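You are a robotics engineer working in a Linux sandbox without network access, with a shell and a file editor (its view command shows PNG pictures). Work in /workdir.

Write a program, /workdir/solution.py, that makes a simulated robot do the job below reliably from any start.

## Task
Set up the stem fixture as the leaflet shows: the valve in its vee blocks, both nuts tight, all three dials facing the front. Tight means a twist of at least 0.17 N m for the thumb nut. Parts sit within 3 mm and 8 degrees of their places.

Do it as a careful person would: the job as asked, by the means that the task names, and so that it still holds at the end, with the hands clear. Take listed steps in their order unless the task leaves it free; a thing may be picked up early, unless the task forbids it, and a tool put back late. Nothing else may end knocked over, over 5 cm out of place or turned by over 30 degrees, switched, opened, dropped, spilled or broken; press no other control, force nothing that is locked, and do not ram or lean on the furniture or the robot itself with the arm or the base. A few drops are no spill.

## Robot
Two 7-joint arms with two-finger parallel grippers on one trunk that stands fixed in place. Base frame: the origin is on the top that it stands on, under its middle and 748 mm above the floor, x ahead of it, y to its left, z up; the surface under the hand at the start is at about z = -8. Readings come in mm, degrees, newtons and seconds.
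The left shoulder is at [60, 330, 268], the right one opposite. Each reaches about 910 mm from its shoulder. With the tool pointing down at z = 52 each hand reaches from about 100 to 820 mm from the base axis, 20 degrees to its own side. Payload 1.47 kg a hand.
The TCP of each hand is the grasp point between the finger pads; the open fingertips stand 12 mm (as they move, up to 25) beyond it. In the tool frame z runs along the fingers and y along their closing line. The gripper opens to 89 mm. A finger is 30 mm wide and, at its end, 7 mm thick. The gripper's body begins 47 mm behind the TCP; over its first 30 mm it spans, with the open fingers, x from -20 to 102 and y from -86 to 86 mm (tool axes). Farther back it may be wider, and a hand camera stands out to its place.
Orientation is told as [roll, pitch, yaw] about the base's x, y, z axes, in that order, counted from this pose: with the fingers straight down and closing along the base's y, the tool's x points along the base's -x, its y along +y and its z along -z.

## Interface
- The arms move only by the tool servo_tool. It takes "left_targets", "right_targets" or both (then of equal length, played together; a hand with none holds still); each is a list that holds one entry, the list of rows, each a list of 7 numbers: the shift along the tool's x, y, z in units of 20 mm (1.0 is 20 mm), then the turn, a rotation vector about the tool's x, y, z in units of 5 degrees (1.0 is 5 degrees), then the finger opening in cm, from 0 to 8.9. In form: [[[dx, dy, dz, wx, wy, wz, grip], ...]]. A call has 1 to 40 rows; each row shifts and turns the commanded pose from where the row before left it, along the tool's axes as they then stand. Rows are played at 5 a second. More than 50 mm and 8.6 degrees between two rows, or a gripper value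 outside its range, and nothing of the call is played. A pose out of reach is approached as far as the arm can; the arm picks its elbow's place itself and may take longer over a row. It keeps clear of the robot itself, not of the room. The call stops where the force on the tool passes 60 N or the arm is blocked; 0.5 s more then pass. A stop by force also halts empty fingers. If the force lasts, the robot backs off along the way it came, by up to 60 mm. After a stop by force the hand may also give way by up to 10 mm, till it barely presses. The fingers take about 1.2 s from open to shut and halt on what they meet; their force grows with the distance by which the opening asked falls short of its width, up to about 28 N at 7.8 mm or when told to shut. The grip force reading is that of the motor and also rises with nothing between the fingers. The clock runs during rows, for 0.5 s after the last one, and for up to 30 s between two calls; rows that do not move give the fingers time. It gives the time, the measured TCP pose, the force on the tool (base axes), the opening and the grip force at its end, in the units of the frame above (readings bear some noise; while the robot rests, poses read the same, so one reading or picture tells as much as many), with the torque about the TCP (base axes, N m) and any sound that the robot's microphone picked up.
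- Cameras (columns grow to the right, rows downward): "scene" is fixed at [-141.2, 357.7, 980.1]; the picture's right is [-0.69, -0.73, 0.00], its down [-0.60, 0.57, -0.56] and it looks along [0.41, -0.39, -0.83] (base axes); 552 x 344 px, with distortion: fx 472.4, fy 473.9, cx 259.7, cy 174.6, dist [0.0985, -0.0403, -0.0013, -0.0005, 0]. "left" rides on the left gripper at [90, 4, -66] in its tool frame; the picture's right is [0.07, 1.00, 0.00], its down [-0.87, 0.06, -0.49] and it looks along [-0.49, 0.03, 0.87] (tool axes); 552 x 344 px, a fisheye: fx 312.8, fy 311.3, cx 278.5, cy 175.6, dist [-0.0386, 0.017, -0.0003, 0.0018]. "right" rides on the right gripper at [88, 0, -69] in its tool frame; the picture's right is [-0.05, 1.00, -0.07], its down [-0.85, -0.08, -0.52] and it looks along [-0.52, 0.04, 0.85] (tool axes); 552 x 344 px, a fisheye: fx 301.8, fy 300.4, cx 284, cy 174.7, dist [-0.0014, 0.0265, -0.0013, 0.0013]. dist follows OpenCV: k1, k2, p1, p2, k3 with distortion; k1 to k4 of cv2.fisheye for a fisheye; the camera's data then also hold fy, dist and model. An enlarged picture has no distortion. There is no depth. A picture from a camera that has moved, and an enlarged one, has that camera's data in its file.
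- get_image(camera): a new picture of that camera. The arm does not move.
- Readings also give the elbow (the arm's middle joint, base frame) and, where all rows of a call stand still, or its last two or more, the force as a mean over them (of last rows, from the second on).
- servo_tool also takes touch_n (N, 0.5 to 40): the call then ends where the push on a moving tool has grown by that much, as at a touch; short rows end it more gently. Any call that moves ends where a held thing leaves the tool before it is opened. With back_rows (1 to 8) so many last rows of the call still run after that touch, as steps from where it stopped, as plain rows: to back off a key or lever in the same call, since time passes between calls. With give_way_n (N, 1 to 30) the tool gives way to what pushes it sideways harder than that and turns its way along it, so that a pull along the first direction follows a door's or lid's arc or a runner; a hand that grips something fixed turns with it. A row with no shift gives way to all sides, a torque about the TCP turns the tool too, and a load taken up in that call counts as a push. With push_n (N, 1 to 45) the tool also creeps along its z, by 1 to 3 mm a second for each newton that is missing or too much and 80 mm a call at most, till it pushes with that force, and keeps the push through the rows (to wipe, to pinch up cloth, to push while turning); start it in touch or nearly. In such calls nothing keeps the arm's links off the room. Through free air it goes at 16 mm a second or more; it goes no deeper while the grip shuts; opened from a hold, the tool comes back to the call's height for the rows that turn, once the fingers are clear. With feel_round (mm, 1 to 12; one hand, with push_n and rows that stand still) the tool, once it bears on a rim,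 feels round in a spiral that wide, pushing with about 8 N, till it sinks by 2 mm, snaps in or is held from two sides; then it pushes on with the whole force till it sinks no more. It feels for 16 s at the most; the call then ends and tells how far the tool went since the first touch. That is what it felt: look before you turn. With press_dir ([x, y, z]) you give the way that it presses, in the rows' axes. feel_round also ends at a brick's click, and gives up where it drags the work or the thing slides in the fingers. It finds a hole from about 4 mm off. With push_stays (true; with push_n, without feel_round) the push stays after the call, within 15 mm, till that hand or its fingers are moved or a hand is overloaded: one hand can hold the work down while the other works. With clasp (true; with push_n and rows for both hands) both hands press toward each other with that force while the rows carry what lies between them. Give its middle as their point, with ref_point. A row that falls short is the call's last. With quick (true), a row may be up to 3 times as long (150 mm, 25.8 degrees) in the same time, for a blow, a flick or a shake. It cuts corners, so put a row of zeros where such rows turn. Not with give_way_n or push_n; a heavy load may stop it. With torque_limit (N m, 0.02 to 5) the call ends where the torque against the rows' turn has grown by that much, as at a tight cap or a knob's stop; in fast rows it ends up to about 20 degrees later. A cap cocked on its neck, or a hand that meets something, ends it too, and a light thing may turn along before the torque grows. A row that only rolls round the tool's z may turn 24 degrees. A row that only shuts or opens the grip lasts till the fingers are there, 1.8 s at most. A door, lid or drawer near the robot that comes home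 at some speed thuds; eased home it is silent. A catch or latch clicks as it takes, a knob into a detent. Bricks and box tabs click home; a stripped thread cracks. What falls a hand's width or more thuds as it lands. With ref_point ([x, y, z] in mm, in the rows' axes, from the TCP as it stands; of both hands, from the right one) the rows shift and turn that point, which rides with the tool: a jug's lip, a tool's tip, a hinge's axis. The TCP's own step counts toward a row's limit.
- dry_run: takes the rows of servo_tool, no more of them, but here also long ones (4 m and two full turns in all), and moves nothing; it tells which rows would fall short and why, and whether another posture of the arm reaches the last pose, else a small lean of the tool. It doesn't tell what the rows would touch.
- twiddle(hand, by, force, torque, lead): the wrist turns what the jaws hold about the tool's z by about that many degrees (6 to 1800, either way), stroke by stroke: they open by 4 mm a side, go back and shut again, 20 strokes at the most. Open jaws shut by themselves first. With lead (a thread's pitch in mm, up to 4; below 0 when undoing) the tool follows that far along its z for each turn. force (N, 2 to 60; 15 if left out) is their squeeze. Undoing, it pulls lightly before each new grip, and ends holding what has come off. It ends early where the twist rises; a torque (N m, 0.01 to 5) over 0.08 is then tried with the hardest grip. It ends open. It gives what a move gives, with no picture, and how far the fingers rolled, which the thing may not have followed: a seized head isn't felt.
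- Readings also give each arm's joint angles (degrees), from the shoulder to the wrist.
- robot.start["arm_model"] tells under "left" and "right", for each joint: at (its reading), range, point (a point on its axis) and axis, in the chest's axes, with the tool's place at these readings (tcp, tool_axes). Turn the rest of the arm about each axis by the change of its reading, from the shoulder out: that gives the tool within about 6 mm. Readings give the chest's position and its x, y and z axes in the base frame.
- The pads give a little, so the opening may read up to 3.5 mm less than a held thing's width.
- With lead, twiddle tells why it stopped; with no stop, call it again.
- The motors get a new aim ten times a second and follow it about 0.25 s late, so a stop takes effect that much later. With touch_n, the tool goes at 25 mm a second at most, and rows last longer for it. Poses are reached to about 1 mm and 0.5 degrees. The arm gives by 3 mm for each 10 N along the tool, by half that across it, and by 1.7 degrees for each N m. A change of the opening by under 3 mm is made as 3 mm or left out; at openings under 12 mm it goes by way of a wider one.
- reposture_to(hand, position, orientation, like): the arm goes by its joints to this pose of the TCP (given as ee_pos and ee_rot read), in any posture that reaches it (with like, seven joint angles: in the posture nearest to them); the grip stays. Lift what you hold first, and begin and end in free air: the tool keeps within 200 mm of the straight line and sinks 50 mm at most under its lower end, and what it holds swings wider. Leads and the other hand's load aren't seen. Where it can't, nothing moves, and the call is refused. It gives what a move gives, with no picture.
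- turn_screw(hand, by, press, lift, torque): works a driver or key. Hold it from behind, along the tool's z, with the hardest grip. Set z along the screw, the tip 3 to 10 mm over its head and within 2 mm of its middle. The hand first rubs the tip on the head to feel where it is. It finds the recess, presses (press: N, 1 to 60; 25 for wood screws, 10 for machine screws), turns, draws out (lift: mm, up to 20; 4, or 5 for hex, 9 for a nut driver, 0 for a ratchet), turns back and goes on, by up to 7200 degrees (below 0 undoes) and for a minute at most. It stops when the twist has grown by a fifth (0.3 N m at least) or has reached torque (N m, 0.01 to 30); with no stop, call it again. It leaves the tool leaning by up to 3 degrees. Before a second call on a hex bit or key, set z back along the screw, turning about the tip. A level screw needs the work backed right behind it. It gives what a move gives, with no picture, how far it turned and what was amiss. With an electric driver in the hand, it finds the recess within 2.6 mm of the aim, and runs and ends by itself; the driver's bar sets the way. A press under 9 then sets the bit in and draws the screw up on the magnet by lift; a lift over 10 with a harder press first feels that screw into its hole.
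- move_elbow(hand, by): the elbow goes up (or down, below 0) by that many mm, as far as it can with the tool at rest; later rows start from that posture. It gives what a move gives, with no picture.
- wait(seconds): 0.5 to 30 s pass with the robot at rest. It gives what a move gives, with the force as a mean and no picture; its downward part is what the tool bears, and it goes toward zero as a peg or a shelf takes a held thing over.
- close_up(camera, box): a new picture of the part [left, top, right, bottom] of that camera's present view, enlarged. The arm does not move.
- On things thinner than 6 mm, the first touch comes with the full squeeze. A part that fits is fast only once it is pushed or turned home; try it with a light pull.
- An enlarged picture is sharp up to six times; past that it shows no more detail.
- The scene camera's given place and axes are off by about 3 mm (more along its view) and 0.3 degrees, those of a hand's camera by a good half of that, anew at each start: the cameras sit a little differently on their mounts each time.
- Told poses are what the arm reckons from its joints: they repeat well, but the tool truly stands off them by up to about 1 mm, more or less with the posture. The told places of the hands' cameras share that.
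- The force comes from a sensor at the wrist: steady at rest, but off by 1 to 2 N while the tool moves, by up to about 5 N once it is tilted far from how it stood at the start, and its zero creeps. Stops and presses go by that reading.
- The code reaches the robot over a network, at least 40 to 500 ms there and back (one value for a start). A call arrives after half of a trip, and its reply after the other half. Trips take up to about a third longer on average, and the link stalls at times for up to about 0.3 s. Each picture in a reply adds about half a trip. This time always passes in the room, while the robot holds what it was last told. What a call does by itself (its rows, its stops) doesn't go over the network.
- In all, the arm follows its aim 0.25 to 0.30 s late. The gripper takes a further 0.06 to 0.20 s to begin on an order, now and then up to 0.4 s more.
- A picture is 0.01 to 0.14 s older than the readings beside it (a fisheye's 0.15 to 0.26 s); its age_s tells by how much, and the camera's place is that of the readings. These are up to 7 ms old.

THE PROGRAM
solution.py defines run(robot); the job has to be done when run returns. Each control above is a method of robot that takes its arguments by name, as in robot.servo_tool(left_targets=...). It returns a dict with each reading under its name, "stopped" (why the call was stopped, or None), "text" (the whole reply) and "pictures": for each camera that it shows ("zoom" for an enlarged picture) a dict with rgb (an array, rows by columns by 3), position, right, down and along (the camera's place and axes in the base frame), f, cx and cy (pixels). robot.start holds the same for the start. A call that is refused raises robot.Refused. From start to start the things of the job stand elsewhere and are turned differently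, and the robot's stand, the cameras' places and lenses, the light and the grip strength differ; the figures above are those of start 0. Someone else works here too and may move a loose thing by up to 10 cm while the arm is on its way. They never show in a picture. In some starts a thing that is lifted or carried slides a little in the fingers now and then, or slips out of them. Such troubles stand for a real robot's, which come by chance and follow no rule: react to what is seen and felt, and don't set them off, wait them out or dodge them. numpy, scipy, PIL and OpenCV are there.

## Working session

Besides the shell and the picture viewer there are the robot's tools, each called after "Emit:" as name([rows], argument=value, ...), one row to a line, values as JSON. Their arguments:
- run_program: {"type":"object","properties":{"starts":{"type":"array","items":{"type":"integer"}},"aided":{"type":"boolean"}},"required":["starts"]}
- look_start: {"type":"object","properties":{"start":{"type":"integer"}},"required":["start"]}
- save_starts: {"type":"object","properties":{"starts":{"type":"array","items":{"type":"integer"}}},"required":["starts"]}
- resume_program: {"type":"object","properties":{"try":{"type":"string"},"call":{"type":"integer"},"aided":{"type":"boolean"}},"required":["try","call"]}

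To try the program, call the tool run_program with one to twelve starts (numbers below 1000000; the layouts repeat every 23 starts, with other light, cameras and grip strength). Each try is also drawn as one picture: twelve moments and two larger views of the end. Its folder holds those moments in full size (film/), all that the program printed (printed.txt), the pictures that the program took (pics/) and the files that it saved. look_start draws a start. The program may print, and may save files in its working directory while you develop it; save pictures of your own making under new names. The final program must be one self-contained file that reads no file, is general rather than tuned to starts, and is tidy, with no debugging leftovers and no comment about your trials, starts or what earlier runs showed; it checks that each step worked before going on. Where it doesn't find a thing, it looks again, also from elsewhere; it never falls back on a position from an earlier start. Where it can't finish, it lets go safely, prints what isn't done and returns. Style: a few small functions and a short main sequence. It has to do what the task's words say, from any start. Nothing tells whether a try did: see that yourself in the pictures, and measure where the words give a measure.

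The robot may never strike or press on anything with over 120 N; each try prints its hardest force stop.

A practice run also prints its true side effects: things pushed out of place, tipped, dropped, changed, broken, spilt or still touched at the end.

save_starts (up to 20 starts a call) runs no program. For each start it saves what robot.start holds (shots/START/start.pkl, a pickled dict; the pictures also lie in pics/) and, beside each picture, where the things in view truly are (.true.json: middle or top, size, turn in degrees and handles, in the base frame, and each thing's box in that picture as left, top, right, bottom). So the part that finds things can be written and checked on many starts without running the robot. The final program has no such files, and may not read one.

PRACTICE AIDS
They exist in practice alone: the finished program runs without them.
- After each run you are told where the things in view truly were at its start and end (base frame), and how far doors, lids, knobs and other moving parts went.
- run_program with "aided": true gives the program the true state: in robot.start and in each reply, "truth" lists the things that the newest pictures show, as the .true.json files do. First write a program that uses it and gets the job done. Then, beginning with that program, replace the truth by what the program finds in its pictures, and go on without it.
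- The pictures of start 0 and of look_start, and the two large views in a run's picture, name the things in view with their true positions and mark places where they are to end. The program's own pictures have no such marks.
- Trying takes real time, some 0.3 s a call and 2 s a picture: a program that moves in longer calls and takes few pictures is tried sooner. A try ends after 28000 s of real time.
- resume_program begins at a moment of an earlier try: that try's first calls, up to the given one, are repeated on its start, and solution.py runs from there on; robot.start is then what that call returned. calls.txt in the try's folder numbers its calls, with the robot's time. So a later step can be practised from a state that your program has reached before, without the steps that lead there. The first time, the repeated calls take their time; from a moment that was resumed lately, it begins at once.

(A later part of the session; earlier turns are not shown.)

```bash
cd /workdir && wc -l src/*.py && cat src/a_geom.py src/b_kit.py
```

```text
  199 src/a_geom.py
  117 src/b_kit.py
  135 src/c_vision.py
  193 src/d_find.py
  224 src/e_arm.py
   97 src/f_bench.py
  203 src/g_survey.py
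  118 src/h_plan.py
  199 src/i_carry.py
  169 src/j_job.py
 1654 total
"""Sets up the stem fixture: finds the parts with the hand cameras and fits them in the leaflet's order.

Lengths are in mm and angles in degrees; a pose is a 4 x 4 matrix in the base frame.
"""
from contextlib import suppress
from copy import copy
from dataclasses import dataclass
from functools import cached_property, lru_cache
from itertools import product

import cv2
import numpy as np
from numpy.lib.stride_tricks import sliding_window_view
from numpy.linalg import inv, norm
from scipy.spatial import ConvexHull
from scipy.spatial.transform import Rotation

# ---------------------------------------------------------------- poses

X, Y, Z = np.eye(3)


def shift(x, y, z):
    pose = np.eye(4)
    pose[:3, 3] = x, y, z
    return pose


def turn(vector):
    pose = np.eye(4)
    pose[:3, :3] = cv2.Rodrigues(np.radians(np.asarray(vector, float)))[0]
    return pose


def nudge(step):
    """The pose that shifts by step[:3] and turns by the rotation vector step[3:6]."""
    return shift(*step[:3]) @ turn(step[3:6])


def moved_to(pose, point):
    return shift(*(point - pose[:3, 3])) @ pose


def apply(pose, points):
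    return np.asarray(points) @ pose[:3, :3].T + pose[:3, 3]


def apply_each(poses, point):
    return poses[:, :3, :3] @ point + poses[:, :3, 3]


def rotation_vector(pose):
    return Rotation.from_matrix(pose[..., :3, :3]).as_rotvec(degrees=True)


def unit(vector):
    return vector / (norm(vector, axis=-1, keepdims=True) + 1e-12)


def angle(a, b):
    return np.degrees(np.arccos(np.clip((unit(a) * unit(b)).sum(-1), -1, 1)))


def bearing(vector):
    return np.degrees(np.arctan2(vector[..., 1], vector[..., 0]))


def distance(a, b):
    return norm(a[:3, 3] - b[:3, 3])


def swing(a, b):
    """The least turn that takes direction a to direction b."""
    return turn(unit(np.cross(a, b)) * angle(a, b))


def spins(count, span=360):
    return np.array([turn(Z * span * k / count) for k in range(count)])


# ---------------------------------------------------------------- shapes

def box(xs, ys, zs):
    return np.array(list(product(xs, ys, zs)), float)


def lathe(profile, pose=np.eye(4), sides=32):
    """Corners of a solid turned about z from (radius, height) pairs."""
    a = np.linspace(0, 2 * np.pi, sides, endpoint=False)
    return apply(pose, np.vstack([np.c_[r * np.cos(a), r * np.sin(a), np.full(sides, h)] for r, h in profile]))


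def surface_samples(hull, pitch):
    """Points spread evenly over a convex hull, each with its outward normal."""
    corners = hull.points[hull.simplices]
    areas = norm(np.cross(corners[:, 1] - corners[:, 0], corners[:, 2] - corners[:, 0]), axis=1) / 2
    random = np.random.default_rng(0)
    faces = random.choice(len(areas), int(5 * hull.area / pitch ** 2) + 1, p=areas / areas.sum())
    points = np.einsum('nk,nkd->nd', random.dirichlet([1, 1, 1], len(faces)), corners[faces])
    kept = np.unique(np.round(points / pitch), axis=0, return_index=True)[1]
    return np.c_[points, hull.equations[faces, :3]][kept]


def edge_samples(a, b, normals, pitch):
    """Rows of (point, tangent, the normals of both faces) along the edge from a to b."""
    count = int(np.ceil(norm(b - a) / pitch))
    return [[a + (b - a) * (k + .5) / count, (b - a) / count, *normals] for k in range(count)]


def hull_edges(hull, pitch):
    samples = []
    for face, others in enumerate(hull.neighbors):
        for corner, other in enumerate(others):
            normals = hull.equations[[face, other], :3]
            if face < other and normals[0] @ normals[1] < .9999:
                samples += edge_samples(*hull.points[np.delete(hull.simplices[face], corner)], normals, pitch)
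    return np.array(samples)


def loop_edges(loop, pitch):
    normal = unit(np.cross(loop[1] - loop[0], loop[2] - loop[1]))
    sides = zip(loop, np.roll(loop, -1, 0))
    return np.array([row for a, b in sides for row in edge_samples(a, b, [normal, normal], pitch)])


class Shape:
    """Convex solids, each of one tone, with marks (rims of holes, labels) as loops on their faces."""

    def __init__(self, solids, marks=(), scale=1.):
        self.tones = [tone for tone, _ in solids]
        self.solids = [corners * scale for _, corners in solids]
        self.corners = np.vstack(self.solids)
        self.middle = (self.corners.min(0) + self.corners.max(0)) / 2
        self.radius = norm(self.corners - self.middle, axis=1).max()
        self.hulls = [ConvexHull(corners) for corners in self.solids]
        self.planes = [np.unique(hull.equations.round(5), axis=0) for hull in self.hulls]
        self.marks = [loop * scale for loop in marks]

    def outside(self, points, but=None):
        """How far points lie outside the solids (a lower bound)."""
        gaps = [(points @ p[:, :3].T + p[:, 3]).max(1) for k, p in enumerate(self.planes) if k != but]
        return np.min(gaps, 0) if gaps else np.ones(len(points))

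    @cached_property
    def edges(self):
        rows = [hull_edges(hull, self.radius / 18) for hull in self.hulls]
        rows = np.vstack([r[self.outside(r[:, 0], but=k) > .05] for k, r in enumerate(rows)])
        creased = angle(rows[:, 2], rows[:, 3]) > 35
        rows = np.vstack([rows] + [loop_edges(loop, self.radius / 18) for loop in self.marks])
        return *rows.transpose(1, 0, 2).copy(), np.r_[creased, np.ones(len(rows) - len(creased), bool)]

    @cached_property
    def patches(self):
        """A few rows of (point, normal, number of the solid) on the outer surface."""
        pitch = np.sqrt(sum(hull.area for hull in self.hulls) / 160)
        rows = [surface_samples(hull, pitch) for hull in self.hulls]
        return np.vstack([np.insert(r, 6, k, 1)[self.outside(r[:, :3], but=k) > .05] for k, r in enumerate(rows)])

    @cached_property
    def skin(self):
        """Points all over the surface, closer together on the small solids."""
        pitches = [np.clip(np.sqrt(hull.area) / 16, 3, 9) for hull in self.hulls]
        return np.vstack([self.corners] + [surface_samples(h, p)[:, :3] for h, p in zip(self.hulls, pitches)])

    def hides(self, points, eye):
        hidden = np.zeros(len(points), bool)
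        for planes in self.planes:
            near = points @ planes[:, :3].T + planes[:, 3] + .2
            far = planes[:, :3] @ eye + planes[:, 3] + .2
            cut = near / (near - far + 1e-9)
            hidden |= np.where(near > far, cut, 0).max(1, initial=0) < np.where(near > far, 1, cut).min(1, initial=1)
        return hidden

    def outline(self, eye):
        """Points and tangents of the edges that an eye sees."""
        points, tangents, left, right, creased = self.edges
        front = [np.einsum('nd,nd->n', eye - points, normals) > 0 for normals in (left, right)]
        drawn = np.flatnonzero((front[0] != front[1]) | (creased & front[0]))
        drawn = drawn[~self.hides(points[drawn], eye)]
        return points[drawn], tangents[drawn]


@dataclass(eq=False)
class Thing:
    name: str
    shape: Shape
    pose: np.ndarray
    fixed: bool = False

    @property
    def middle(self):
        return apply(self.pose, self.shape.middle)


def hidden(thing, points, eye):
    back = inv(thing.pose)
    return thing.shape.hides(apply(back, points), apply(back, eye))


# ---------------------------------------------------------------- the kit, at scale 1
# The plate's x runs to the right and its y to the back as seen from the front, the side with the label.
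# A dial's z runs up its stem and it faces along its -y. The valve's head lies along its z.

PLATE_TOP, PIN_TOP, STOP_PIN_TOP, STUD_TOP = 19., 29.7, 42.3, 97.3
STUDS, STOP_PINS, VEE_PINS, GAUGE_HOLES = (-105., 105.), (-78.9, 67.7), (-43., 43.), (-43., 43., 0.)
BRIDGE_TOP = PLATE_TOP + 49.7 + 11.4
SAME, ON_SIDE, UPSIDE_DOWN, LEANING = np.eye(4), turn(90 * Y), turn(180 * Y), turn(60 * X)


def ring(radius, height, pose=SAME):
    return lathe([(radius, height)], pose)


def pin(x, y, radius, top, chamfer):
    return 'steel', lathe([(radius, PLATE_TOP), (radius, top - chamfer), (radius - chamfer, top)], shift(x, y, 0), 16)


def rod(*profile):
    return 'steel', lathe(profile, sides=16)


def vee_half(side):
    section = (0, -15.8), (19.6, -15.8), (19.6, 15.8), (9.1, 15.8), (0, 6.8)
    return 'blue', np.array([(x, side * y, z) for x in (-9.4, 9.4) for y, z in section])


DRAWINGS = {
    'plate': ([('iron', np.vstack([box([-126.6, 126.6], [-47, 47], [5.5, 17.1]),
                                   box([-124.7, 124.7], [-45.1, 45.1], [PLATE_TOP])]))]
              + [pin(x, 0, 3.7, STUD_TOP, .9) for x in STUDS] + [pin(x, 0, 3.7, STOP_PIN_TOP, .6) for x in STOP_PINS]
              + [pin(x, y, 2.25, PIN_TOP, .6) for x in VEE_PINS for y in (-12.15, 12.15)]
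              + [('dark', lathe([(4.4, 0), (4.4, 22)], shift(x, y, 0), 12))
                 for x in (-116.4, 116.4) for y in (-36.6, 36.6)],
              [np.array([[-42, -47, 6.5], [42, -47, 6.5], [42, -47, 15], [-42, -47, 15]])]),
    'tray': ([('wood', box([-102.5, 102.5], [-106, 106], [0, 7.5])), ('wood', box([-94, 94], [53, 79.7], [7.5, 47]))]
             + [('wood', lathe([(2.8, 7.5), (2.8, 15)], shift(x, -13.5, 0), 12)) for x in (-70.3, 0, 70.3)]
             + [('wood', np.array([(x + dx, -74.2 + side * y, z) for dx in (-5, 5)
                                   for y, z in ((0, 7.5), (13, 7.5), (13, 33), (9.5, 33), (0, 23.5))]))
                for x in (-40, 46) for side in (-1, 1)],
             [ring(4.7, 47, shift(x, 66.2, 0)) for x in (-70.3, 0, 70.3)]),
    'leaflet': ([('paper', np.vstack([apply(LEANING, box([-202, 202], [0, 289], [0])), box([-190, 190], [190], [0])]))], []),
    'foot': ([('iron', box([-86.5, 82.5], [-68.5, 68.5], [-8, 0]))], []),
    'wall': ([('paper', box([-1200, 1200], [215, 700], [0, 1500]))], []),
    'vee block': ([vee_half(-1), vee_half(1)], [ring(3.9, 15.8, shift(0, y, 0) @ UPSIDE_DOWN) for y in (-12.15, 12.15)]),
    'end stop': ([('steel', lathe([(9.4, -18.65), (9.4, 17.5), (8.3, 18.65)]))],
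                 [ring(9.4, z * side, pose) for z, side, pose in ((5.9, 1, SAME), (7.3, -1, UPSIDE_DOWN))]
                 + [ring(5.3, 18.65, UPSIDE_DOWN)]),
    'valve': ([('green', lathe([(3.1, 1.2), (3.1, 10)], sides=16)), rod((3, -63), (3, 1.2)), rod((3, 10), (3, 49)),
               rod((3, 49), (7.3, 56.2)), ('steel', lathe([(7.3, 56.2), (15.8, 61.2), (15.8, 63)]))],
              [ring(3.1, z * side, pose) for z in (1.2, 10) for side, pose in ((1, SAME), (-1, UPSIDE_DOWN))]),
    'pillar': ([('dark', lathe([(8.7, -24.85), (9.2, -24.35), (9.2, 24.35), (8.7, 24.85)]))],
               [ring(5.35, 24.85, pose) for pose in (SAME, UPSIDE_DOWN)]),
    'bridge': ([('red', box([-118.4, 118.4], [-14.8, 14.8], [-5.7, 5.7]))],
               [ring(5.4 if x in STUDS else 7.8, 5.7, shift(x, 0, 0) @ pose)
                for x in STUDS + GAUGE_HOLES for pose in (SAME, UPSIDE_DOWN)]),
    'nut': ([('steel', lathe([(12, -1.9), (11.5, 7.15)])), ('steel', lathe([(7.8, -7.15), (7.8, -1.9)]))],
            [ring(5, 7.15, pose) for pose in (SAME, UPSIDE_DOWN)]),
    'bush': ([('brass', lathe([(10.3, 1.7), (10.3, 9), (9.8, 9.5)])), ('brass', lathe([(6.3, -9.5), (6.4, 1.7)]))],
             [ring(5.4, 9.5), ring(4.3, 9.5, UPSIDE_DOWN)]),
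    'dial': ([('case', lathe([(17.65, -8.8), (17.65, 5.5)], turn(90 * X))),
              ('face', lathe([(18.9, 5.5), (18.9, 7.9), (17.9, 8.9)], turn(90 * X))),
              rod((2.9, 17), (2.9, 25.2)), rod((6.4, -17.6), (6.4, -22.2)),
              rod((3.65, -22.2), (3.65, -43), (1.7, -46)), rod((1.7, -46), (1.7, -57.5), (.8, -60))],
             [ring(1.9, 8.9, turn(90 * X)), np.array([[.6, -8.9, 2], [.5, -8.9, 15], [-.5, -8.9, 15], [-.6, -8.9, 2]])]),
}
COUNTS = {'vee block': 2, 'end stop': 2, 'valve': 1, 'pillar': 2, 'bridge': 1, 'nut': 2, 'bush': 3, 'dial': 3}
SMALL = 'vee block', 'bush', 'nut', 'end stop', 'pillar', 'dial'
ROUND, SUPPORTS = ('end stop', 'valve', 'pillar', 'nut', 'bush'), ('plate', 'tray')

# The ways in which a part can lie, from the handiest to the least handy.
RESTS = {
    'vee block': [SAME, ON_SIDE, turn(90 * X), UPSIDE_DOWN],
    'end stop': [SAME, ON_SIDE, UPSIDE_DOWN],
    'valve': [turn(84 * Y), ON_SIDE, UPSIDE_DOWN],
    'pillar': [SAME, ON_SIDE],
    'bridge': [SAME, turn(90 * X)],
    'nut': [SAME, ON_SIDE, UPSIDE_DOWN, turn(52 * Y)],
    'bush': [SAME, ON_SIDE, UPSIDE_DOWN, turn(71 * Y)],
    'dial': [turn(75 * Y), turn(75 * Y) @ turn(180 * Z), turn(-90 * X), turn(90 * X)],
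}

# Where a part can be gripped: the middle between the pads (x, z), the closing line's turn from y, the width,
# the half sizes of the patch that a pad can touch (across and along z), and the cost of choosing that grip.
GRIPS = {
    'vee block': [(0, 0, 90, 18.8, 15, 15, 0), (0, 0, 0, 39.2, 9, 15, .1)],
    'end stop': [(0, 0, 0, 18.9, 0, 18, 0)],
    'valve': [(0, z, 0, 7, 0, 13, abs(z - 6) / 40) for z in (-6, 6, 16, 28)],
    'pillar': [(0, 0, 0, 18.4, 0, 24, 0)],
    'bridge': [(x, 0, 0, 29.6, 15, 5.5, abs(x) / 30) for x in (-44, -22, 0, 22, 44)],
    'nut': [(0, 2.6, 0, 23.6, 0, 4.5, 0)],
    'bush': [(0, 5.5, 0, 20.4, 0, 3.8, 0), (0, -3.9, 0, 12.7, 0, 5.5, .3)],
    'dial': [(0, 0, 0, 17.8, 11, 15, 0), (0, 0, 90, 37.5, 8.8, 0, .2)]
            + [(0, -40, heading, 7.4, 0, 3, 4) for heading in range(0, 180, 30)],
}


@lru_cache
def shape_of(name, scale):
    return Shape(*DRAWINGS[name], scale)


def symmetries(name):
    """The turns that leave a part looking the same."""
    turns = spins(24 if name in ROUND else 1 if name == 'dial' else 2)
    return np.vstack([turns, turns @ UPSIDE_DOWN]) if name in ('pillar', 'bridge') else turns


def resting_turns(name, handy):
    """The orientations in which to look for a part: the usual ones or the others."""
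    rests = RESTS[name][:1] if handy else RESTS[name][1:]
    if name == 'dial':
        rests = RESTS[name] if handy else [SAME] + [turn(lean * Y) @ spin for lean in (70, 100) for spin in spins(8)]
    count, span = (15, 180) if name in ('vee block', 'pillar') else (30, 360)
    return [spin @ rest for rest in rests for spin in spins(1 if name in ROUND and abs(rest[2, 2]) > .99 else count, span)]
```

```bash
cd /workdir && cat src/e_arm.py src/f_bench.py
```

```text
# ---------------------------------------------------------------- obstacles

class Relief:
    """The height of the highest thing over each spot, also with everything widened by each of the MARGINS."""
    CELL, CORNER, SIZE, MARGINS = 1.5, np.array([-300, -1000]), np.array([960, 1340]), (1, 3, 8)

    def __init__(self, things, floor):
        self.floor, heights = floor, np.full(self.SIZE, floor, np.float32)
        for thing in things:
            for corners, planes in zip(thing.shape.solids, thing.shape.planes):
                self.raise_to(heights, apply(thing.pose, corners), planes @ inv(thing.pose))
        self.maps = [cv2.dilate(heights, cv2.getStructuringElement(cv2.MORPH_ELLIPSE, (2 * m + 1,) * 2))
                     for m in self.MARGINS]

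    def raise_to(self, heights, corners, planes):
        cells = np.round((corners[:, :2] - self.CORNER) / self.CELL).astype(np.int32)
        low, high = np.clip([cells.min(0), cells.max(0)], 0, self.SIZE - 1)
        shadow = np.zeros(high - low + 1, np.uint8)
        cv2.fillConvexPoly(shadow, cv2.convexHull(np.int32(cells - low)[:, ::-1].copy()), 1)
        cells, roof = np.argwhere(shadow) + low, planes[planes[:, 2] > .05]
        top = (-((cells * self.CELL + self.CORNER) @ roof[:, :2].T + roof[:, 3]) / roof[:, 2]).min(1)
        heights[tuple(cells.T)] = np.maximum(heights[tuple(cells.T)], top)

    def headroom(self, poses, points):
        """For each margin and pose: how far the points, carried by that pose, stay above everything."""
        room, points = np.zeros((3, len(poses))), np.float32(np.c_[points, np.ones(len(points))].T)
        for first in range(0, len(poses), 100):
            placed = np.float32(poses[first:first + 100, :3]) @ points
            i, j = (np.int32(placed[:, k] / self.CELL + float(.5 - self.CORNER[k] / self.CELL)).clip(0, self.SIZE[k] - 1)
                    for k in (0, 1))
            cells = i * self.SIZE[1] + j
            room[:, first:first + 100] = [(placed[:, 2] - heights.take(cells)).min(1) for heights in self.maps]
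        return room

    def crowding(self, poses, points):
        """A cost for each pose that grows as the points come near things, and is infinite if they touch."""
        tight, near, wide = self.headroom(poses, points)
        return np.where(tight < 1.2, np.inf, 1.5 * (near < 1.2) + .3 * (wide < 1.2) + .6 * ramp(near, 4, 1.2))


def robot_body(shoulders):
    """The columns of the arms and the mast between them."""
    solids = [lathe([(56, -10), (50, 60)]), box([-90, 80], [-28, 28], [60, 102]),
              np.vstack([ring(20, 100), ring(20, 700, shift(-220, 0, 0))])]
    for x, y, _ in shoulders:
        solids += [lathe([(67, 0), (66, 14)], shift(x, y, 0)), lathe([(50, 0), (52, 330)], shift(x, y, 0))]
    return Thing('robot', Shape([('dark', solid) for solid in solids]), SAME, True)


# ---------------------------------------------------------------- the hands

DOWN, WIDE_OPEN = UPSIDE_DOWN, 88.


class Mishap(Exception):
    """A step did not go as planned."""


def fingertip(opening):
    """How far the fingertips stand beyond the TCP."""
    return np.sqrt(55 ** 2 - (opening / 2 - 9) ** 2) - 30


@lru_cache(64)
def fingers(narrow, wide):
    """The room that the fingers take up between two openings."""
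    inner, outer, tip = narrow / 2, wide / 2, max(fingertip(narrow), fingertip(wide))
    knuckle = (inner + 3, tip - 42), (outer + 18, tip - 41), (min(outer + 62, 86), tip - 68), (86, -77), (12, -77)
    solids = [box([-15.5, 15.5], [inner, outer + 7], [tip - 44, tip]),
              box([-8, 8], [inner + 7, outer + 13], [tip - 44, tip - 8]),
              np.array([(x, y, z) for x in (-15, 15) for y, z in knuckle])]
    return Shape([('dark', solid * [1, side, 1]) for solid in solids for side in (-1, 1)])


def between(a, b, step, degrees=7.8):
    """Poses on the straight way from a to b, without a."""
    rotation = rotation_vector(inv(a) @ b)
    count = int(max(distance(a, b) / step, norm(rotation) / degrees)) + 1
    return [moved_to(a @ turn(rotation * t), a[:3, 3] * (1 - t) + b[:3, 3] * t) for t in np.arange(1, count + 1) / count]


class Hand:
    def __init__(self, robot, side):
        self.robot, self.side, self.outward = robot, side, 1 if side == 'left' else -1
        self.read(robot.start)
        self.opening, self.lens = self.width, robot.start['pictures'][side]
        self.mount = inv(self.pose) @ camera_pose(self.lens)
        self.mount_error, self.table_colour, self.parked, self.snags = SAME, None, False, []
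        self.shoulder = np.add(robot.start['chest position'], robot.start['arm_model'][side]['point'][0])
        camera = box([-18, 22], [-22, 22], [-36, 17]) + self.mount[:3, 3]
        self.body = Shape([('dark', np.vstack([box([-22, 22], [-60, 60], [-47]), box([-40, 40], [-62, 62], [-95, -150])])),
                           ('dark', camera), ('dark', np.vstack([camera[::2], box([35], [-12, 12], [-110, -150])])),
                           ('dark', lathe([(48, -150), (52, -290)], sides=12))])

    def read(self, reply, aim=None):
        """Takes in a reply's readings; aim is the pose that the arm was told to end in, if that is known."""
        self.reply, self.width, self.still = reply, reply[f'{self.side}_grip_width'], False
        tilt = Rotation.from_euler('xyz', reply[f'{self.side}_ee_rot'], degrees=True).as_rotvec(degrees=True)
        self.aim = self.pose = shift(*reply[f'{self.side}_ee_pos']) @ turn(tilt) @ DOWN
        self.roll = reply[f'{self.side}_joint angles'][6] * self.outward
        if aim is not None and not reply['stopped'] and distance(aim, self.pose) < 2:
            error = inv(aim) @ self.pose
            self.aim = aim @ nudge(.3 * np.r_[error[:3, 3], rotation_vector(error)])

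    def rows(self, poses):
        steps = inv([self.aim, *poses[:-1]]) @ poses
        return np.c_[steps[:, :3, 3] / 20, rotation_vector(steps) / 5, np.full(len(steps), self.opening / 10)].tolist()

    def play(self, poses, **options):
        """Moves through the poses; tells whether it got through."""
        for stage in np.array_split(poses, (len(poses) + 39) // 40):
            self.read(self.robot.servo_tool(**{f'{self.side}_targets': [self.rows(stage)]}, **options), stage[-1])
            if self.reply['stopped'] or distance(self.pose, stage[-1]) > 6:
                return False
        return True

    def move(self, pose, step=40., **options):
        return self.play(between(self.aim, pose, step), **options)

    def rise(self, height, step=25., **options):
        return self.move(shift(0, 0, height) @ self.aim, step, **options)

    def settle(self):
        if not self.still:
            self.read(self.robot.wait(seconds=.5), self.aim)
            self.still = True

    def grip(self, opening):
        self.opening = opening
        self.play([self.aim])

    def raise_elbow(self):
        """Brings the elbow back up if it has sagged to a side, which cramps the arm."""
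        reach = apply(self.pose, -247 * Z) - self.shoulder
        if angle(np.cross(reach, self.reply[f'{self.side}_elbow'] - self.shoulder), np.cross(reach, Z)) > 45:
            with suppress(self.robot.Refused):
                self.read(self.robot.move_elbow(hand=self.side, by=300), self.aim)

    def reaches(self, poses):
        """Asks the robot whether the arm can follow these poses from where it is."""
        chosen = np.unique(np.linspace(0, len(poses) - 1, 40).round().astype(int))
        try:
            reply = self.robot.dry_run(**{f'{self.side}_targets': [self.rows(np.array(poses)[chosen])]})
        except self.robot.Refused:
            return False
        return 'every row is in reach' in reply['text']

    def skin(self, narrow, wide):
        return np.vstack([fingers(round(narrow), round(wide)).skin, self.body.skin])

    def posture(self, poses):
        """Bearing from the shoulder, lean from straight down and wrist roll (0: camera outward) of tool poses."""
        heading = bearing(poses[:, :3, 3] - 200 * poses[:, :3, 2] - self.shoulder)
        local = Rotation.from_euler('z', -heading, degrees=True).as_matrix() @ poses[:, :3, :3]
        lean = unit(np.cross(-Z, local[:, :, 2])) * angle(-Z, local[:, :, 2])[:, None]
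        return heading, lean, bearing(Rotation.from_rotvec(-lean, degrees=True).apply(local[:, :, 0].copy()))

    def strain(self, poses):
        """A cost for each tool pose that grows toward the arm's limits and near poses that gave trouble."""
        _, lean, roll = self.posture(poses)
        wrist = apply_each(poses, -247 * Z)
        stretch, out = norm(wrist - self.shoulder, axis=1), norm((wrist - self.shoulder)[:, :2], axis=1)
        to_other = norm(([wrist, poses[:, :3, 3]] - self.shoulder * [1, -1, 1])[..., :2], axis=2).min(0)
        tilt = norm(lean, axis=1)
        cost = (stretch / 1500 + 3 * ramp(stretch, 640, 730) + 3 * ramp(out, 260, 130) + 3 * ramp(to_other, 280, 170)
                + (tilt / 50) ** 2 + .3 * (tilt > 3) + (roll / 200) ** 2 + 2 * ramp(abs(roll) + abs(lean[:, 0]), 140, 200))
        for snag in self.snags:
            cost += (2 * np.exp(-(((poses - snag) / [.7, .7, .35, 70]) ** 2).sum((1, 2)))
                     + .8 * np.exp(-(norm(wrist - apply(snag, -247 * Z), axis=1) / 60) ** 2))
        return np.where((stretch > 730) | (stretch < 185) | (out < 120) | (tilt > 68), np.inf, cost)

    def route(self, start, roll, goal, relief, skin):
        """Poses that lead from above start to above goal over everything, or None."""
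        ends = np.array([start, goal])
        headings, leans, rolls = self.posture(ends)
        rolls[0] += 360 * round((roll - rolls[0]) / 360)
        offsets = ends[:, :3, 3] - self.shoulder
        ends = np.c_[headings, leans, rolls, bearing(offsets), norm(offsets[:, :2], axis=1), offsets[:, 2]]
        count = int(max(distance(start, goal) / 30, norm(np.diff(leans, axis=0)) / 5, np.ptp(headings + rolls) / 6.5)) + 1
        poses = np.array([shift(*self.shoulder + apply(turn(v[5] * Z), [v[6], 0, v[7]]))
                          @ turn(v[0] * Z) @ turn(v[1:4]) @ turn((v[4] + 180) * Z) @ DOWN
                          for v in np.linspace(*ends, 3 * count + 1)])
        tight, _, wide = relief.headroom(poses, skin)
        over_floor = (poses[:, 2, :3] @ skin.T).min(1) + poses[:, 2, 3] - relief.floor
        needed = poses[:, 2, 3] + np.maximum(22 - np.maximum(wide, tight - 90), 68 - over_floor).clip(0)
        needed = sliding_window_view(np.pad(needed, 3, 'edge'), 7).max(1)
        poses[:, 2, 3] = np.minimum(np.maximum.accumulate(needed), np.maximum.accumulate(needed[::-1])[::-1])
        return list(poses[::3]) if needed.max() < 560 else None

    def follow(self, poses):
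        steps = [pose for a, b in zip([self.aim] + poses, poses) for pose in between(a, b, 46)]
        if not self.play(steps):
            raise Mishap(self.reply['stopped'] or 'the arm fell short')

    def picture(self, point, radius):
        """An enlarged picture of the ball about a point, in multiples of the table's colour, without the fingers."""
        local = apply(inv(self.pose @ self.mount), point)
        middle = [self.lens['cx'], self.lens['cy']] + unit(local[:2]) * np.radians(angle(local, Z)) * self.lens['f']
        half, size = max(22, self.lens['f'] * np.arctan(radius / norm(local))), np.array(self.lens['rgb'].shape[1::-1])
        window = np.r_[np.clip(middle - half, 0, size - 40), np.clip(middle + half, 40, size)]
        shot = self.robot.close_up(camera=self.side, box=window.astype(int).tolist())['pictures']['zoom']
        view = View(None, camera_pose(shot) @ self.mount_error, shot['f'], (shot['cx'], shot['cy']), side=self.side)
        tool = camera_pose(shot) @ inv(self.mount)
        apart = round(self.width) + 9 * (self.opening == 0)
        own = fingers(apart, apart).solids + self.body.solids[:1]
        free = covered(view, [apply(tool, solid) for solid in own], shot['rgb'].shape[:2], 3) == 0
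        if self.table_colour is None:
            self.table_colour = commonest_colour(shot['rgb'][free])
        view.image = np.dstack([shot['rgb'] / self.table_colour, free]).astype(np.float32)
        return view


def camera_pose(shot):
    axes = Rotation.from_matrix(np.c_[shot['right'], shot['down'], shot['along']])
    return shift(*shot['position']) @ turn(axes.as_rotvec(degrees=True))


def commonest_colour(colours):
    logs = np.log(colours[colours.min(1) > 30][::47] + 1.)
    hues = logs[:, [0, 2]] - logs[:, [1]]
    alike = norm(hues - hues[::60, None], axis=2) < .06
    return np.exp(np.median(logs[alike[alike.sum(1).argmax()]], 0))


# ---------------------------------------------------------------- the bench: what is known of it, and getting about

SIGHT_LINES = np.array([Z] + [apply(spin @ turn(lean * Y), Z) for lean in (16, 32, 48) for spin in spins(10)])


class Bench:
    def __init__(self, robot):
        self.hands = [Hand(robot, side) for side in ('left', 'right')]
        self.things = [robot_body([hand.shoulder for hand in self.hands])]
        self.things += [Thing('foot', shape_of('foot', 1.), shift(*hand.shoulder[:2], 0), True) for hand in self.hands]
        self.floor, self.scale, self.lost, self.false_finds = -8., 1., [], []
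        self.random = np.random.default_rng(0)

    def named(self, *names):
        return [thing for thing in self.things if thing.name in names]

    def loose(self, *names):
        return [thing for thing in self.named(*names or COUNTS) if not thing.fixed]

    def lacks(self, name):
        return len(self.named(name)) < COUNTS[name]

    @property
    def plate(self):
        return self.named('plate')[0]

    def forget(self, part):
        self.things.remove(part)
        self.lost.append(part)

    def doubt(self, name, pose):
        """How much speaks against a find: all such parts are known, or a like find there has proved false."""
        return .15 * (not self.lacks(name)) + .08 * sum(old.name == name and distance(old.pose, pose) < 15
                                                        for old in self.false_finds)

    def relief(self, *without):
        return Relief([thing for thing in self.things if thing not in without], self.floor)

    def travel(self, hand, goal, relief, load=()):
        """Takes a hand over everything to a pose; tells whether the arm could."""
        if not load:
            hand.raise_elbow()
        hand.opening = 0 if load else WIDE_OPEN
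        skin = np.vstack([hand.skin(hand.width, max(hand.width, hand.opening)), *load])
        way = hand.route(hand.pose, hand.roll, goal, relief, skin)
        if not way or not hand.reaches(way + [goal]):
            hand.snags.append(goal)
            return False
        hand.parked = False
        hand.follow(way + [goal])
        return True

    def park(self, hand):
        """Swings an arm out to its side, as far as there is room."""
        relief, swings = self.relief(), np.array([70, 55, 40, 20, 0, -15])
        poses = np.array([shift(*hand.shoulder) @ turn(a * hand.outward * Z) @ shift(290, 0, 60)
                          @ turn(100 * hand.outward * Z) @ DOWN for a in swings])
        for pose in poses[relief.headroom(poses, lathe([(190, 0)]))[0] > 0]:
            hand.parked = hand.parked or self.travel(hand, pose, relief)

    def make_room(self, hand):
        for other in self.hands:
            if other is not hand and not other.parked:
                self.park(other)

    def picture(self, hand, point, radius):
        hand.settle()
        view = hand.picture(point, radius)
        view.screens = self.named('robot', 'leaflet')
        return view

    def aim(self, point, away, direction=Z, hands=None):
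        """Brings a camera to look at a point from about that direction; gives the hand that carries it."""
        lines = apply(swing(Z, direction), SIGHT_LINES)
        lines = [line for line in lines if not any(hidden(thing, [point], point + away * line)[0]
                                                   for thing in self.named('robot', 'leaflet'))]
        relief, options = self.relief(), {}
        for hand in hands or self.hands:
            held = spins(18) @ DOWN @ turn(20 * Y) @ shift(*-hand.mount[:3, 3])
            poses = np.vstack([shift(*point + away * line) @ swing(Z, line) @ held for line in lines or [Z]])
            costs = ((angle(apply_each(poses, hand.mount[:3, 3]) - point, direction) / 28) ** 2 + .5 * hand.parked
                     + abs(hand.posture(poses)[2] - hand.roll) / 300)
            clear = relief.headroom(poses, 1.25 * hand.skin(88, 88)[::3])[2] > 25
            options[hand] = poses, np.where(clear, costs, np.inf)
        for _ in range(8):
            totals = {hand: costs + hand.strain(poses) for hand, (poses, costs) in options.items()}
            hand = min(totals, key=lambda h: totals[h].min())
            if np.isfinite(totals[hand].min()):
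                self.make_room(hand)
                if self.travel(hand, options[hand][0][totals[hand].argmin()], relief):
                    return hand
        raise Mishap('no camera can be brought to look there')

    def look(self, point, radius, away, direction=Z, hands=None):
        return self.picture(self.aim(point, away, direction, hands), point, radius)
```

```bash
cd /workdir && cat src/g_survey.py src/h_plan.py
```

```text
# ---------------------------------------------------------------- getting to know the bench

SURE, GOOD, LIKELY, DOUBTFUL = .62, .5, .42, .3


def find_plate(bench):
    """Looks down with both hands, from farther forward if need be; gives the pictures that show the plate."""
    shape, relief = shape_of('plate', 1.02), Relief(bench.things, 200)
    for ahead, lean in ((340, 28), (440, 34), (280, 12)):
        views = []
        for hand in sorted(bench.hands, key=lambda h: h.outward * h.pose[1, 3]):
            lookout = shift(ahead, 270 * hand.outward, 420) @ turn(90 * hand.outward * Z) @ DOWN @ turn(lean * Y)
            bench.travel(hand, lookout, relief)
        for hand in bench.hands:
            views.append(bench.picture(hand, apply(hand.pose, [-60, 0, 400]), 400))
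        score, pose = find_large(shape, [p for view in views for p in tone_spots(shape, view, bench.floor)], views)
        if score > .3:
            bench.things.append(Thing('plate', shape, pose, True))
            return views
    raise Mishap('the plate is not to be seen')


def find_leaflet(bench, views):
    """Notes the leaflet beside the plate, and the wall behind it, as things to keep clear of."""
    frames = np.vstack([bench.plate.pose @ side @ turn(-24 * Z) @ spins(65, 48.75) for side in spins(2)])
    _, length, pose = paper_edge(frames, views)
    if length < 120:
        raise Mishap('the leaflet is not to be seen')
    leaflet = Thing('large leaflet', shape_of('leaflet', max(1.3, 2.4 - length / 400)), pose, True)
    bench.things += [leaflet, Thing('wall', shape_of('wall', 1.), pose, True)]
    for x in (-200, 200):
        with suppress(Mishap):
            views = views + [bench.look(apply(pose, [x, 0, 0]), 240, 480, unit(Z - .4 * pose[:3, 1]))]
    _, length, leaflet.pose = paper_edge(frames, views)
    leaflet.name, leaflet.shape = 'leaflet', shape_of('leaflet', max(length, 800 - length) / 400)


def pictures_round_plate(bench, hand):
    """Pictures from low over the plate, with the hand turned another way for each."""
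    bench.make_room(hand)
    relief, views = bench.relief(), []
    for x, roll in ((-80, 90), (80, 90), (0, 0), (0, -90)):
        spot = apply(bench.plate.pose, [x, 0, PLATE_TOP])
        heading = bearing(spot - hand.shoulder) - roll * hand.outward + 180
        if bench.travel(hand, shift(*spot + 115 * Z) @ turn(heading * Z) @ DOWN, relief):
            views.append(bench.picture(hand, spot + 25 * hand.pose[:3, 0], 115))
    return views


def fit_plate(pose, scale, views, hands, reaches):
    """Fits the plate's pose and size and each camera's error together; gives (match, pose, scale, errors)."""
    shape, sides = shape_of('plate', scale), [hand.side for hand in hands]

    def pose_in(x, view):
        error, offset = np.split(x[5:].reshape(2, 9)[sides.index(view.side)], [6])
        placed = shift(*offset) @ pose @ nudge([*x[:3], 0, 0, x[3]]) @ np.diag([1 + x[4]] * 3 + [1])
        return view.pose @ inv(nudge(error)) @ inv(view.pose) @ placed

    x = adjust(shape, pose_in, [6, 6, 6, 2, .03] + 2 * [1.5, 1.5, 2, .15, .15, .15, .7, .7, .01], views, reaches)
    score = np.mean([match(shape, pose_in(x, view), [view]) for view in views])
    return score, pose @ nudge([*x[:3], 0, 0, x[3]]), round(scale * (1 + x[4]), 3), x[5:].reshape(2, 9)


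def measure_plate(bench):
    """Settles which side is the plate's front, the size of the kit, the table's height and the cameras' errors."""
    views = [view for hand in bench.hands for view in pictures_round_plate(bench, hand)]
    if not views:
        raise Mishap('the plate is out of reach')
    coarse = [view.halved() for view in views]
    _, pose, scale, _ = best_of(fit_plate(bench.plate.pose, scale, coarse, bench.hands, (8, 6, 4, 3, 2, 2))
                                for scale in (.98, 1.02, 1.06))
    _, pose, bench.scale, errors = best_of(fit_plate(pose @ spin, scale, views, bench.hands, (8, 6, 4, 3, 2, 2))
                                           for spin in spins(2))
    bench.plate.pose, bench.plate.shape, bench.floor = pose, shape_of('plate', bench.scale), pose[2, 3]
    for hand, error in zip(bench.hands, errors):
        hand.mount_error = nudge(error)


def touch_plate(bench):
    """Feels the plate's height with each hand, and shifts the camera's place to agree with it."""
    spots = bench.plate.pose @ np.array([shift(x, y, PLATE_TOP * bench.scale) for x, y, _ in
                                         box([0, -20, 20, -60, 60, -90, 90], [0, -32, 32], [0])])
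    poses, gaps = np.vstack([spot @ spins(4) @ DOWN @ shift(0, 0, -fingertip(0)) for spot in spots]), []
    for hand in sorted(bench.hands, key=lambda h: h.parked):
        relief = bench.relief()
        pose = poses[(relief.crowding(shift(0, 0, 5) @ poses, hand.skin(0, 0)) + hand.strain(poses)).argmin()]
        bench.make_room(hand)
        if bench.travel(hand, shift(0, 0, 100) @ pose, relief):
            hand.grip(0)
            if hand.move(shift(0, 0, 7) @ pose, touch_n=6) and not hand.rise(-14, 1, touch_n=3):
                hand.settle()
                gaps.append(hand.pose[2, 3] - pose[2, 3])
                hand.mount_error = inv(hand.mount) @ shift(0, 0, -gaps[-1]) @ hand.mount @ hand.mount_error
            hand.rise(100)
    lift = np.mean(gaps or [0])
    bench.floor += lift
    for thing in bench.named(*SUPPORTS, *COUNTS):
        thing.pose = shift(0, 0, lift) @ thing.pose


def level_at(bench, point):
    """The spot on the table, tray or plate that lies under a point."""
    tops = [apply(thing.pose, thing.shape.solids[0])[:, 2].max() for thing in bench.named(*SUPPORTS)
            if (abs(apply(inv(thing.pose), point)[:2]) < thing.shape.solids[0].max(0)[:2]).all()]
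    return np.r_[point[:2], max(tops, default=bench.floor)]


def find_tray(bench, views):
    shape = shape_of('tray', bench.scale)
    points = [point for view in views for point in tone_spots(shape, view, bench.floor)]
    for point in points + list(apply(bench.plate.pose, box([320, -320], [20], [0]))):
        with suppress(Mishap):
            view = bench.look(point, 240, 450)
            score, pose = find_large(shape, tone_spots(shape, view, bench.floor), [view], spreads=ON_LEVEL)
            if score > .35:
                bench.things.append(Thing('tray', shape, pose, True))
                return


def note_long(bench, hand, view):
    """Adds the bridge and the valve to the known things, if they are new and the view shows them."""
    for name, turns, slack in (('bridge', spins(45, 180), 105), ('valve', spins(60) @ ON_SIDE, 20)):
        shape = shape_of(name, bench.scale)
        for point in tone_spots(shape, view, bench.floor):
            if bench.lacks(name) and in_open(view, [point])[0] and view.shows(np.array([point]))[0]:
                score, pose = find_large(shape, [level_at(bench, point)], [view], turns, slack, freedom(name, turns[0]))
                if score > .25:
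                    close = bench.picture(hand, pose[:3, 3], shape.radius + 30)
                    score, pose = track(shape, pose, [close], freedom(name, pose), 25)
                if score > LIKELY and score - bench.doubt(name, pose) > LIKELY - .08:
                    bench.things.append(Thing(name, shape, pose))


def note_small(bench, view, point, least):
    """Adds the small part that a view shows at a point, if it matches well enough; gives the match.

    A dial's many edges are seldom matched by chance. Among like matches, a usual way to lie is preferred.
    """
    found, view = [(0, 0, None, None)], view.without(bench.things, 1)
    for handy, name in product((True, False), SMALL):
        if best_of(found)[0] < SURE or (handy and name != 'dial'):
            score, pose = find_small(name, shape_of(name, bench.scale), level_at(bench, point), view, handy)
            if score:
                score = score * (1.25 if name == 'dial' else 1) - bench.doubt(name, pose)
                found.append((score - .07 * (not handy), score, pose, name))
    _, score, pose, name = best_of(found)
    if score > least:
        shape, sight = shape_of(name, bench.scale), pose[:3, 3] - view.eye
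        gap = apply(pose, shape.corners)[:, 2].min() - level_at(bench, pose[:3, 3])[2]
        bench.things.append(Thing(name, shape, shift(*-gap * sight / sight[2]) @ pose))
    return score


def inspect(bench, point, tried):
    """Looks at the bench about a point, enlarges all that is not known, and goes up to what stays doubtful."""
    hand = bench.aim(point, 430)
    view, doubtful = bench.picture(hand, point, 240), []
    note_long(bench, hand, view)
    for _ in range(16):
        spots = [spot for spot in busy_spots(view.without(bench.things, 3), bench.floor)
                 if in_work_area(bench, spot, 100) and all(norm(spot - old) > 14 for old in tried)]
        if not spots:
            break
        tried.append(spots[0])
        if DOUBTFUL < note_small(bench, bench.picture(hand, spots[0], 72), spots[0], GOOD) <= GOOD:
            doubtful.append(spots[0])
    for spot in doubtful:
        with suppress(Mishap):
            note_small(bench, bench.look(spot, 72, 250), spot, LIKELY)
    return view


def in_work_area(bench, points, margin):
    return (abs(apply(inv(bench.plate.pose), points)[..., :2]) < [520 + margin, 260 + margin]).all(-1) & (points[..., 0] > 0)


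def search(bench, names, near):
    """Looks over the bench, beginning near a point, till all things of these names are known."""
    for margin in (0, 100):
        spots = box(range(20, 1000, 40), range(-900, 901, 40), [bench.floor])
        spots = spots[in_work_area(bench, spots, margin)]
        for thing in bench.named('robot', 'leaflet', 'wall'):
            spots = spots[thing.shape.outside(apply(inv(thing.pose), spots + 20 * Z)) > 0]
        point, tried = near, []
        while len(spots) and any(map(bench.lacks, names)):
            with suppress(Mishap):
                view = inspect(bench, point, tried)
                spots = spots[~(view.shows(spots) & in_open(view, spots))]
            spots = spots[norm(spots - point, axis=1) > 70]
            if len(spots):
                worth = (norm(spots - spots[:, None], axis=2) < 190) @ np.exp(-norm(spots - point, axis=1) / 500)
                point = spots[worth.argmax()]


def find_again(bench, name):
    """Looks for what has just been lost, and from new places for a part of that name if none is at hand."""
    while bench.lost:
        part = bench.lost.pop()
        search(bench, [part.name], level_at(bench, part.middle))
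    if not bench.loose(name):
        search(bench, [name], level_at(bench, bench.plate.middle + bench.random.uniform(-120, 120, 3)))


# ---------------------------------------------------------------- choosing a hand and a grip

PLAY = 9.  # how much wider than a part the fingers open


@dataclass
class Plan:
    """A hand takes a part of that width at the tool pose pick and lets it go at place."""
    cost: float = np.inf
    part: Thing = None
    hand: Hand = None
    width: float = 0.
    pick: np.ndarray = None
    place: np.ndarray = None

    @property
    def goal(self):
        return self.place @ inv(self.pick) @ self.part.pose


@lru_cache
def grips(name, scale, central):
    """For each way to grip a part: its width, tool poses in the part's frame and their costs."""
    ways, corners = [], shape_of(name, scale).corners
    for x, z, heading, width, across, along, cost in GRIPS[name]:
        frame, tip = shift(x * scale, 0, z * scale) @ turn(heading * Z), fingertip(width * scale)
        pitches, offsets = ([0], [0]) if central else (np.arange(0, 360, 7.5), [-10, -5, 0, 5, 10])
        options = np.array(list(product(pitches, offsets, [-7, -3, 0, 2.5, 5, 8, 12])))
        tools = np.array([frame @ turn(pitch * Y) @ DOWN @ shift(off, 0, depth - tip) for pitch, off, depth in options])
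        patch = apply(frame, box(np.linspace(-across, across, 7), [0], np.linspace(-along, along, 7)) * scale)
        inside = np.array([apply_each(inv(tools), point) for point in patch])
        held = ramp(np.minimum(15.5 - abs(inside[..., 0]), tip - inside[..., 2]), 0, 4).mean(0)
        proud = corners[abs(apply(inv(frame), corners)[:, 1]) > width * scale / 2 + .5][::4]
        for corner in proud:
            spot = apply_each(inv(tools), corner)
            held[(abs(spot[:, 0]) < 17) & (spot[:, 2] < tip + 1.5)] = 0
        costs = cost + 2.5 * ramp(held, .7, .1) ** 2 + (options[:, 1] / 18) ** 2 + options[:, 2] / 200
        ways.append((width * scale, tools[held > .17], costs[held > .17]))
    return ways


def plan_move(bench, part, goals, goal_costs=0., central=False):
    """The cheapest way to take a part to one of the goals in one go."""
    relief, best = bench.relief(part), Plan()
    starts = part.pose @ symmetries(part.name)
    for lean, (width, tools, costs) in product((5, 68), grips(part.name, bench.scale, central)):
        picks, places = starts[:, None] @ tools, goals[:, None] @ tools
        steep = [poses[..., 2, 2] < -np.cos(np.radians(lean)) for poses in (picks, places)]
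        usable = steep[0].any(0) & steep[1].any(0) & (costs + .5 + (lean > 5) < best.cost)
        if not usable.any():
            continue
        pick_costs, place_costs = (handling_costs(bench, relief, poses, chosen & usable, width)
                                   for poses, chosen in zip((picks, places), steep))
        place_costs += np.reshape(goal_costs, (-1, 1))
        totals = costs + pick_costs.min(1) + place_costs.min(1) + [[.15 * hand.parked] for hand in bench.hands]
        h, k = np.unravel_index(totals.argmin(), totals.shape)
        if totals[h, k] < best.cost:
            best = Plan(totals[h, k], part, bench.hands[h], width,
                        picks[pick_costs[h, :, k].argmin(), k], places[place_costs[h, :, k].argmin(), k])
    return best


def handling_costs(bench, relief, poses, chosen, width):
    """For each hand and each of the chosen tool poses: the cost of opening or shutting the fingers there."""
    costs = np.full((2, *chosen.shape), np.inf)
    costs[:, chosen] = [hand.strain(poses[chosen]) for hand in bench.hands]
    chosen = np.isfinite(costs).any(0)
    jaws = fingers(round(width), round(width + PLAY)).skin
    costs[:, chosen] += relief.crowding(poses[chosen], jaws)
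    for hand, own in zip(bench.hands, costs):
        chosen = np.isfinite(own)
        own[chosen] += np.where(relief.headroom(poses[chosen], hand.body.skin[::3])[2] > 4, 0, np.inf)
    return costs


def free_spot(bench, part):
    """A clear spot of the table that both hands reach well, away from where a part lies."""
    spots = box(range(160, 620, 20), range(-500, 501, 20), [bench.floor])
    spots = spots[in_work_area(bench, spots, -50)]
    relief, poses = bench.relief(part), np.array([shift(*spot) for spot in spots])
    costs = sum(ramp(abs(norm((spots - hand.shoulder)[:, :2], axis=1) - 430), 50, 500) for hand in bench.hands)
    for radius, weight in ((10, 9), (30, 9), (50, 3), (70, .6), (100, .2)):
        costs += weight * (relief.headroom(poses, ring(radius, 1))[2] < 0)
    costs += 2 * ramp(bench.plate.shape.outside(apply(inv(bench.plate.pose), spots)), 110, 50)
    return spots[(costs + (norm(spots - part.middle, axis=1) < 60)).argmin()]


def plan_aside(bench, part):
    """The cheapest way to lay a part on a clear spot, if possible in a handier way."""
    spot, rolls = free_spot(bench, part), spins(2) if part.name in ROUND else symmetries(part.name)
    gaps = (0, 4, 14) if part.name in ('nut', 'bush') else (0,)
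    choices = list(product(enumerate(RESTS[part.name]), spins(12), rolls, gaps))
    goals = [laid(part.shape, spin @ rest @ roll, spot + gap * Z) for (_, rest), spin, roll, gap in choices]
    costs = [20 * rank * (part.name not in ('dial', 'valve')) + gap / 2 for (rank, _), _, _, gap in choices]
    return plan_move(bench, part, np.array(goals), costs)


def rehearsed(bench, planner, *arguments):
    """The planner's cheapest plan that the robot says the arm can follow."""
    for _ in range(12):
        plan = planner(bench, *arguments)
        if not plan.hand:
            break
        bench.make_room(plan.hand)
        plan.hand.raise_elbow()
        hand, relief, way = plan.hand, bench.relief(plan.part), [plan.hand.aim]
        load = apply(inv(plan.pick) @ plan.part.pose, plan.part.shape.corners)
        for goal, roll in ((plan.pick, hand.roll), (plan.place, 0)):
            leg = hand.route(way[-1], roll, goal, relief, load) or []
            way += leg[::len(leg) // 16 + 1] + leg[-1:] + [goal]
            if not leg or not hand.reaches(way):
                hand.snags.append(goal)
                break
        else:
            return plan
    return Plan()
```

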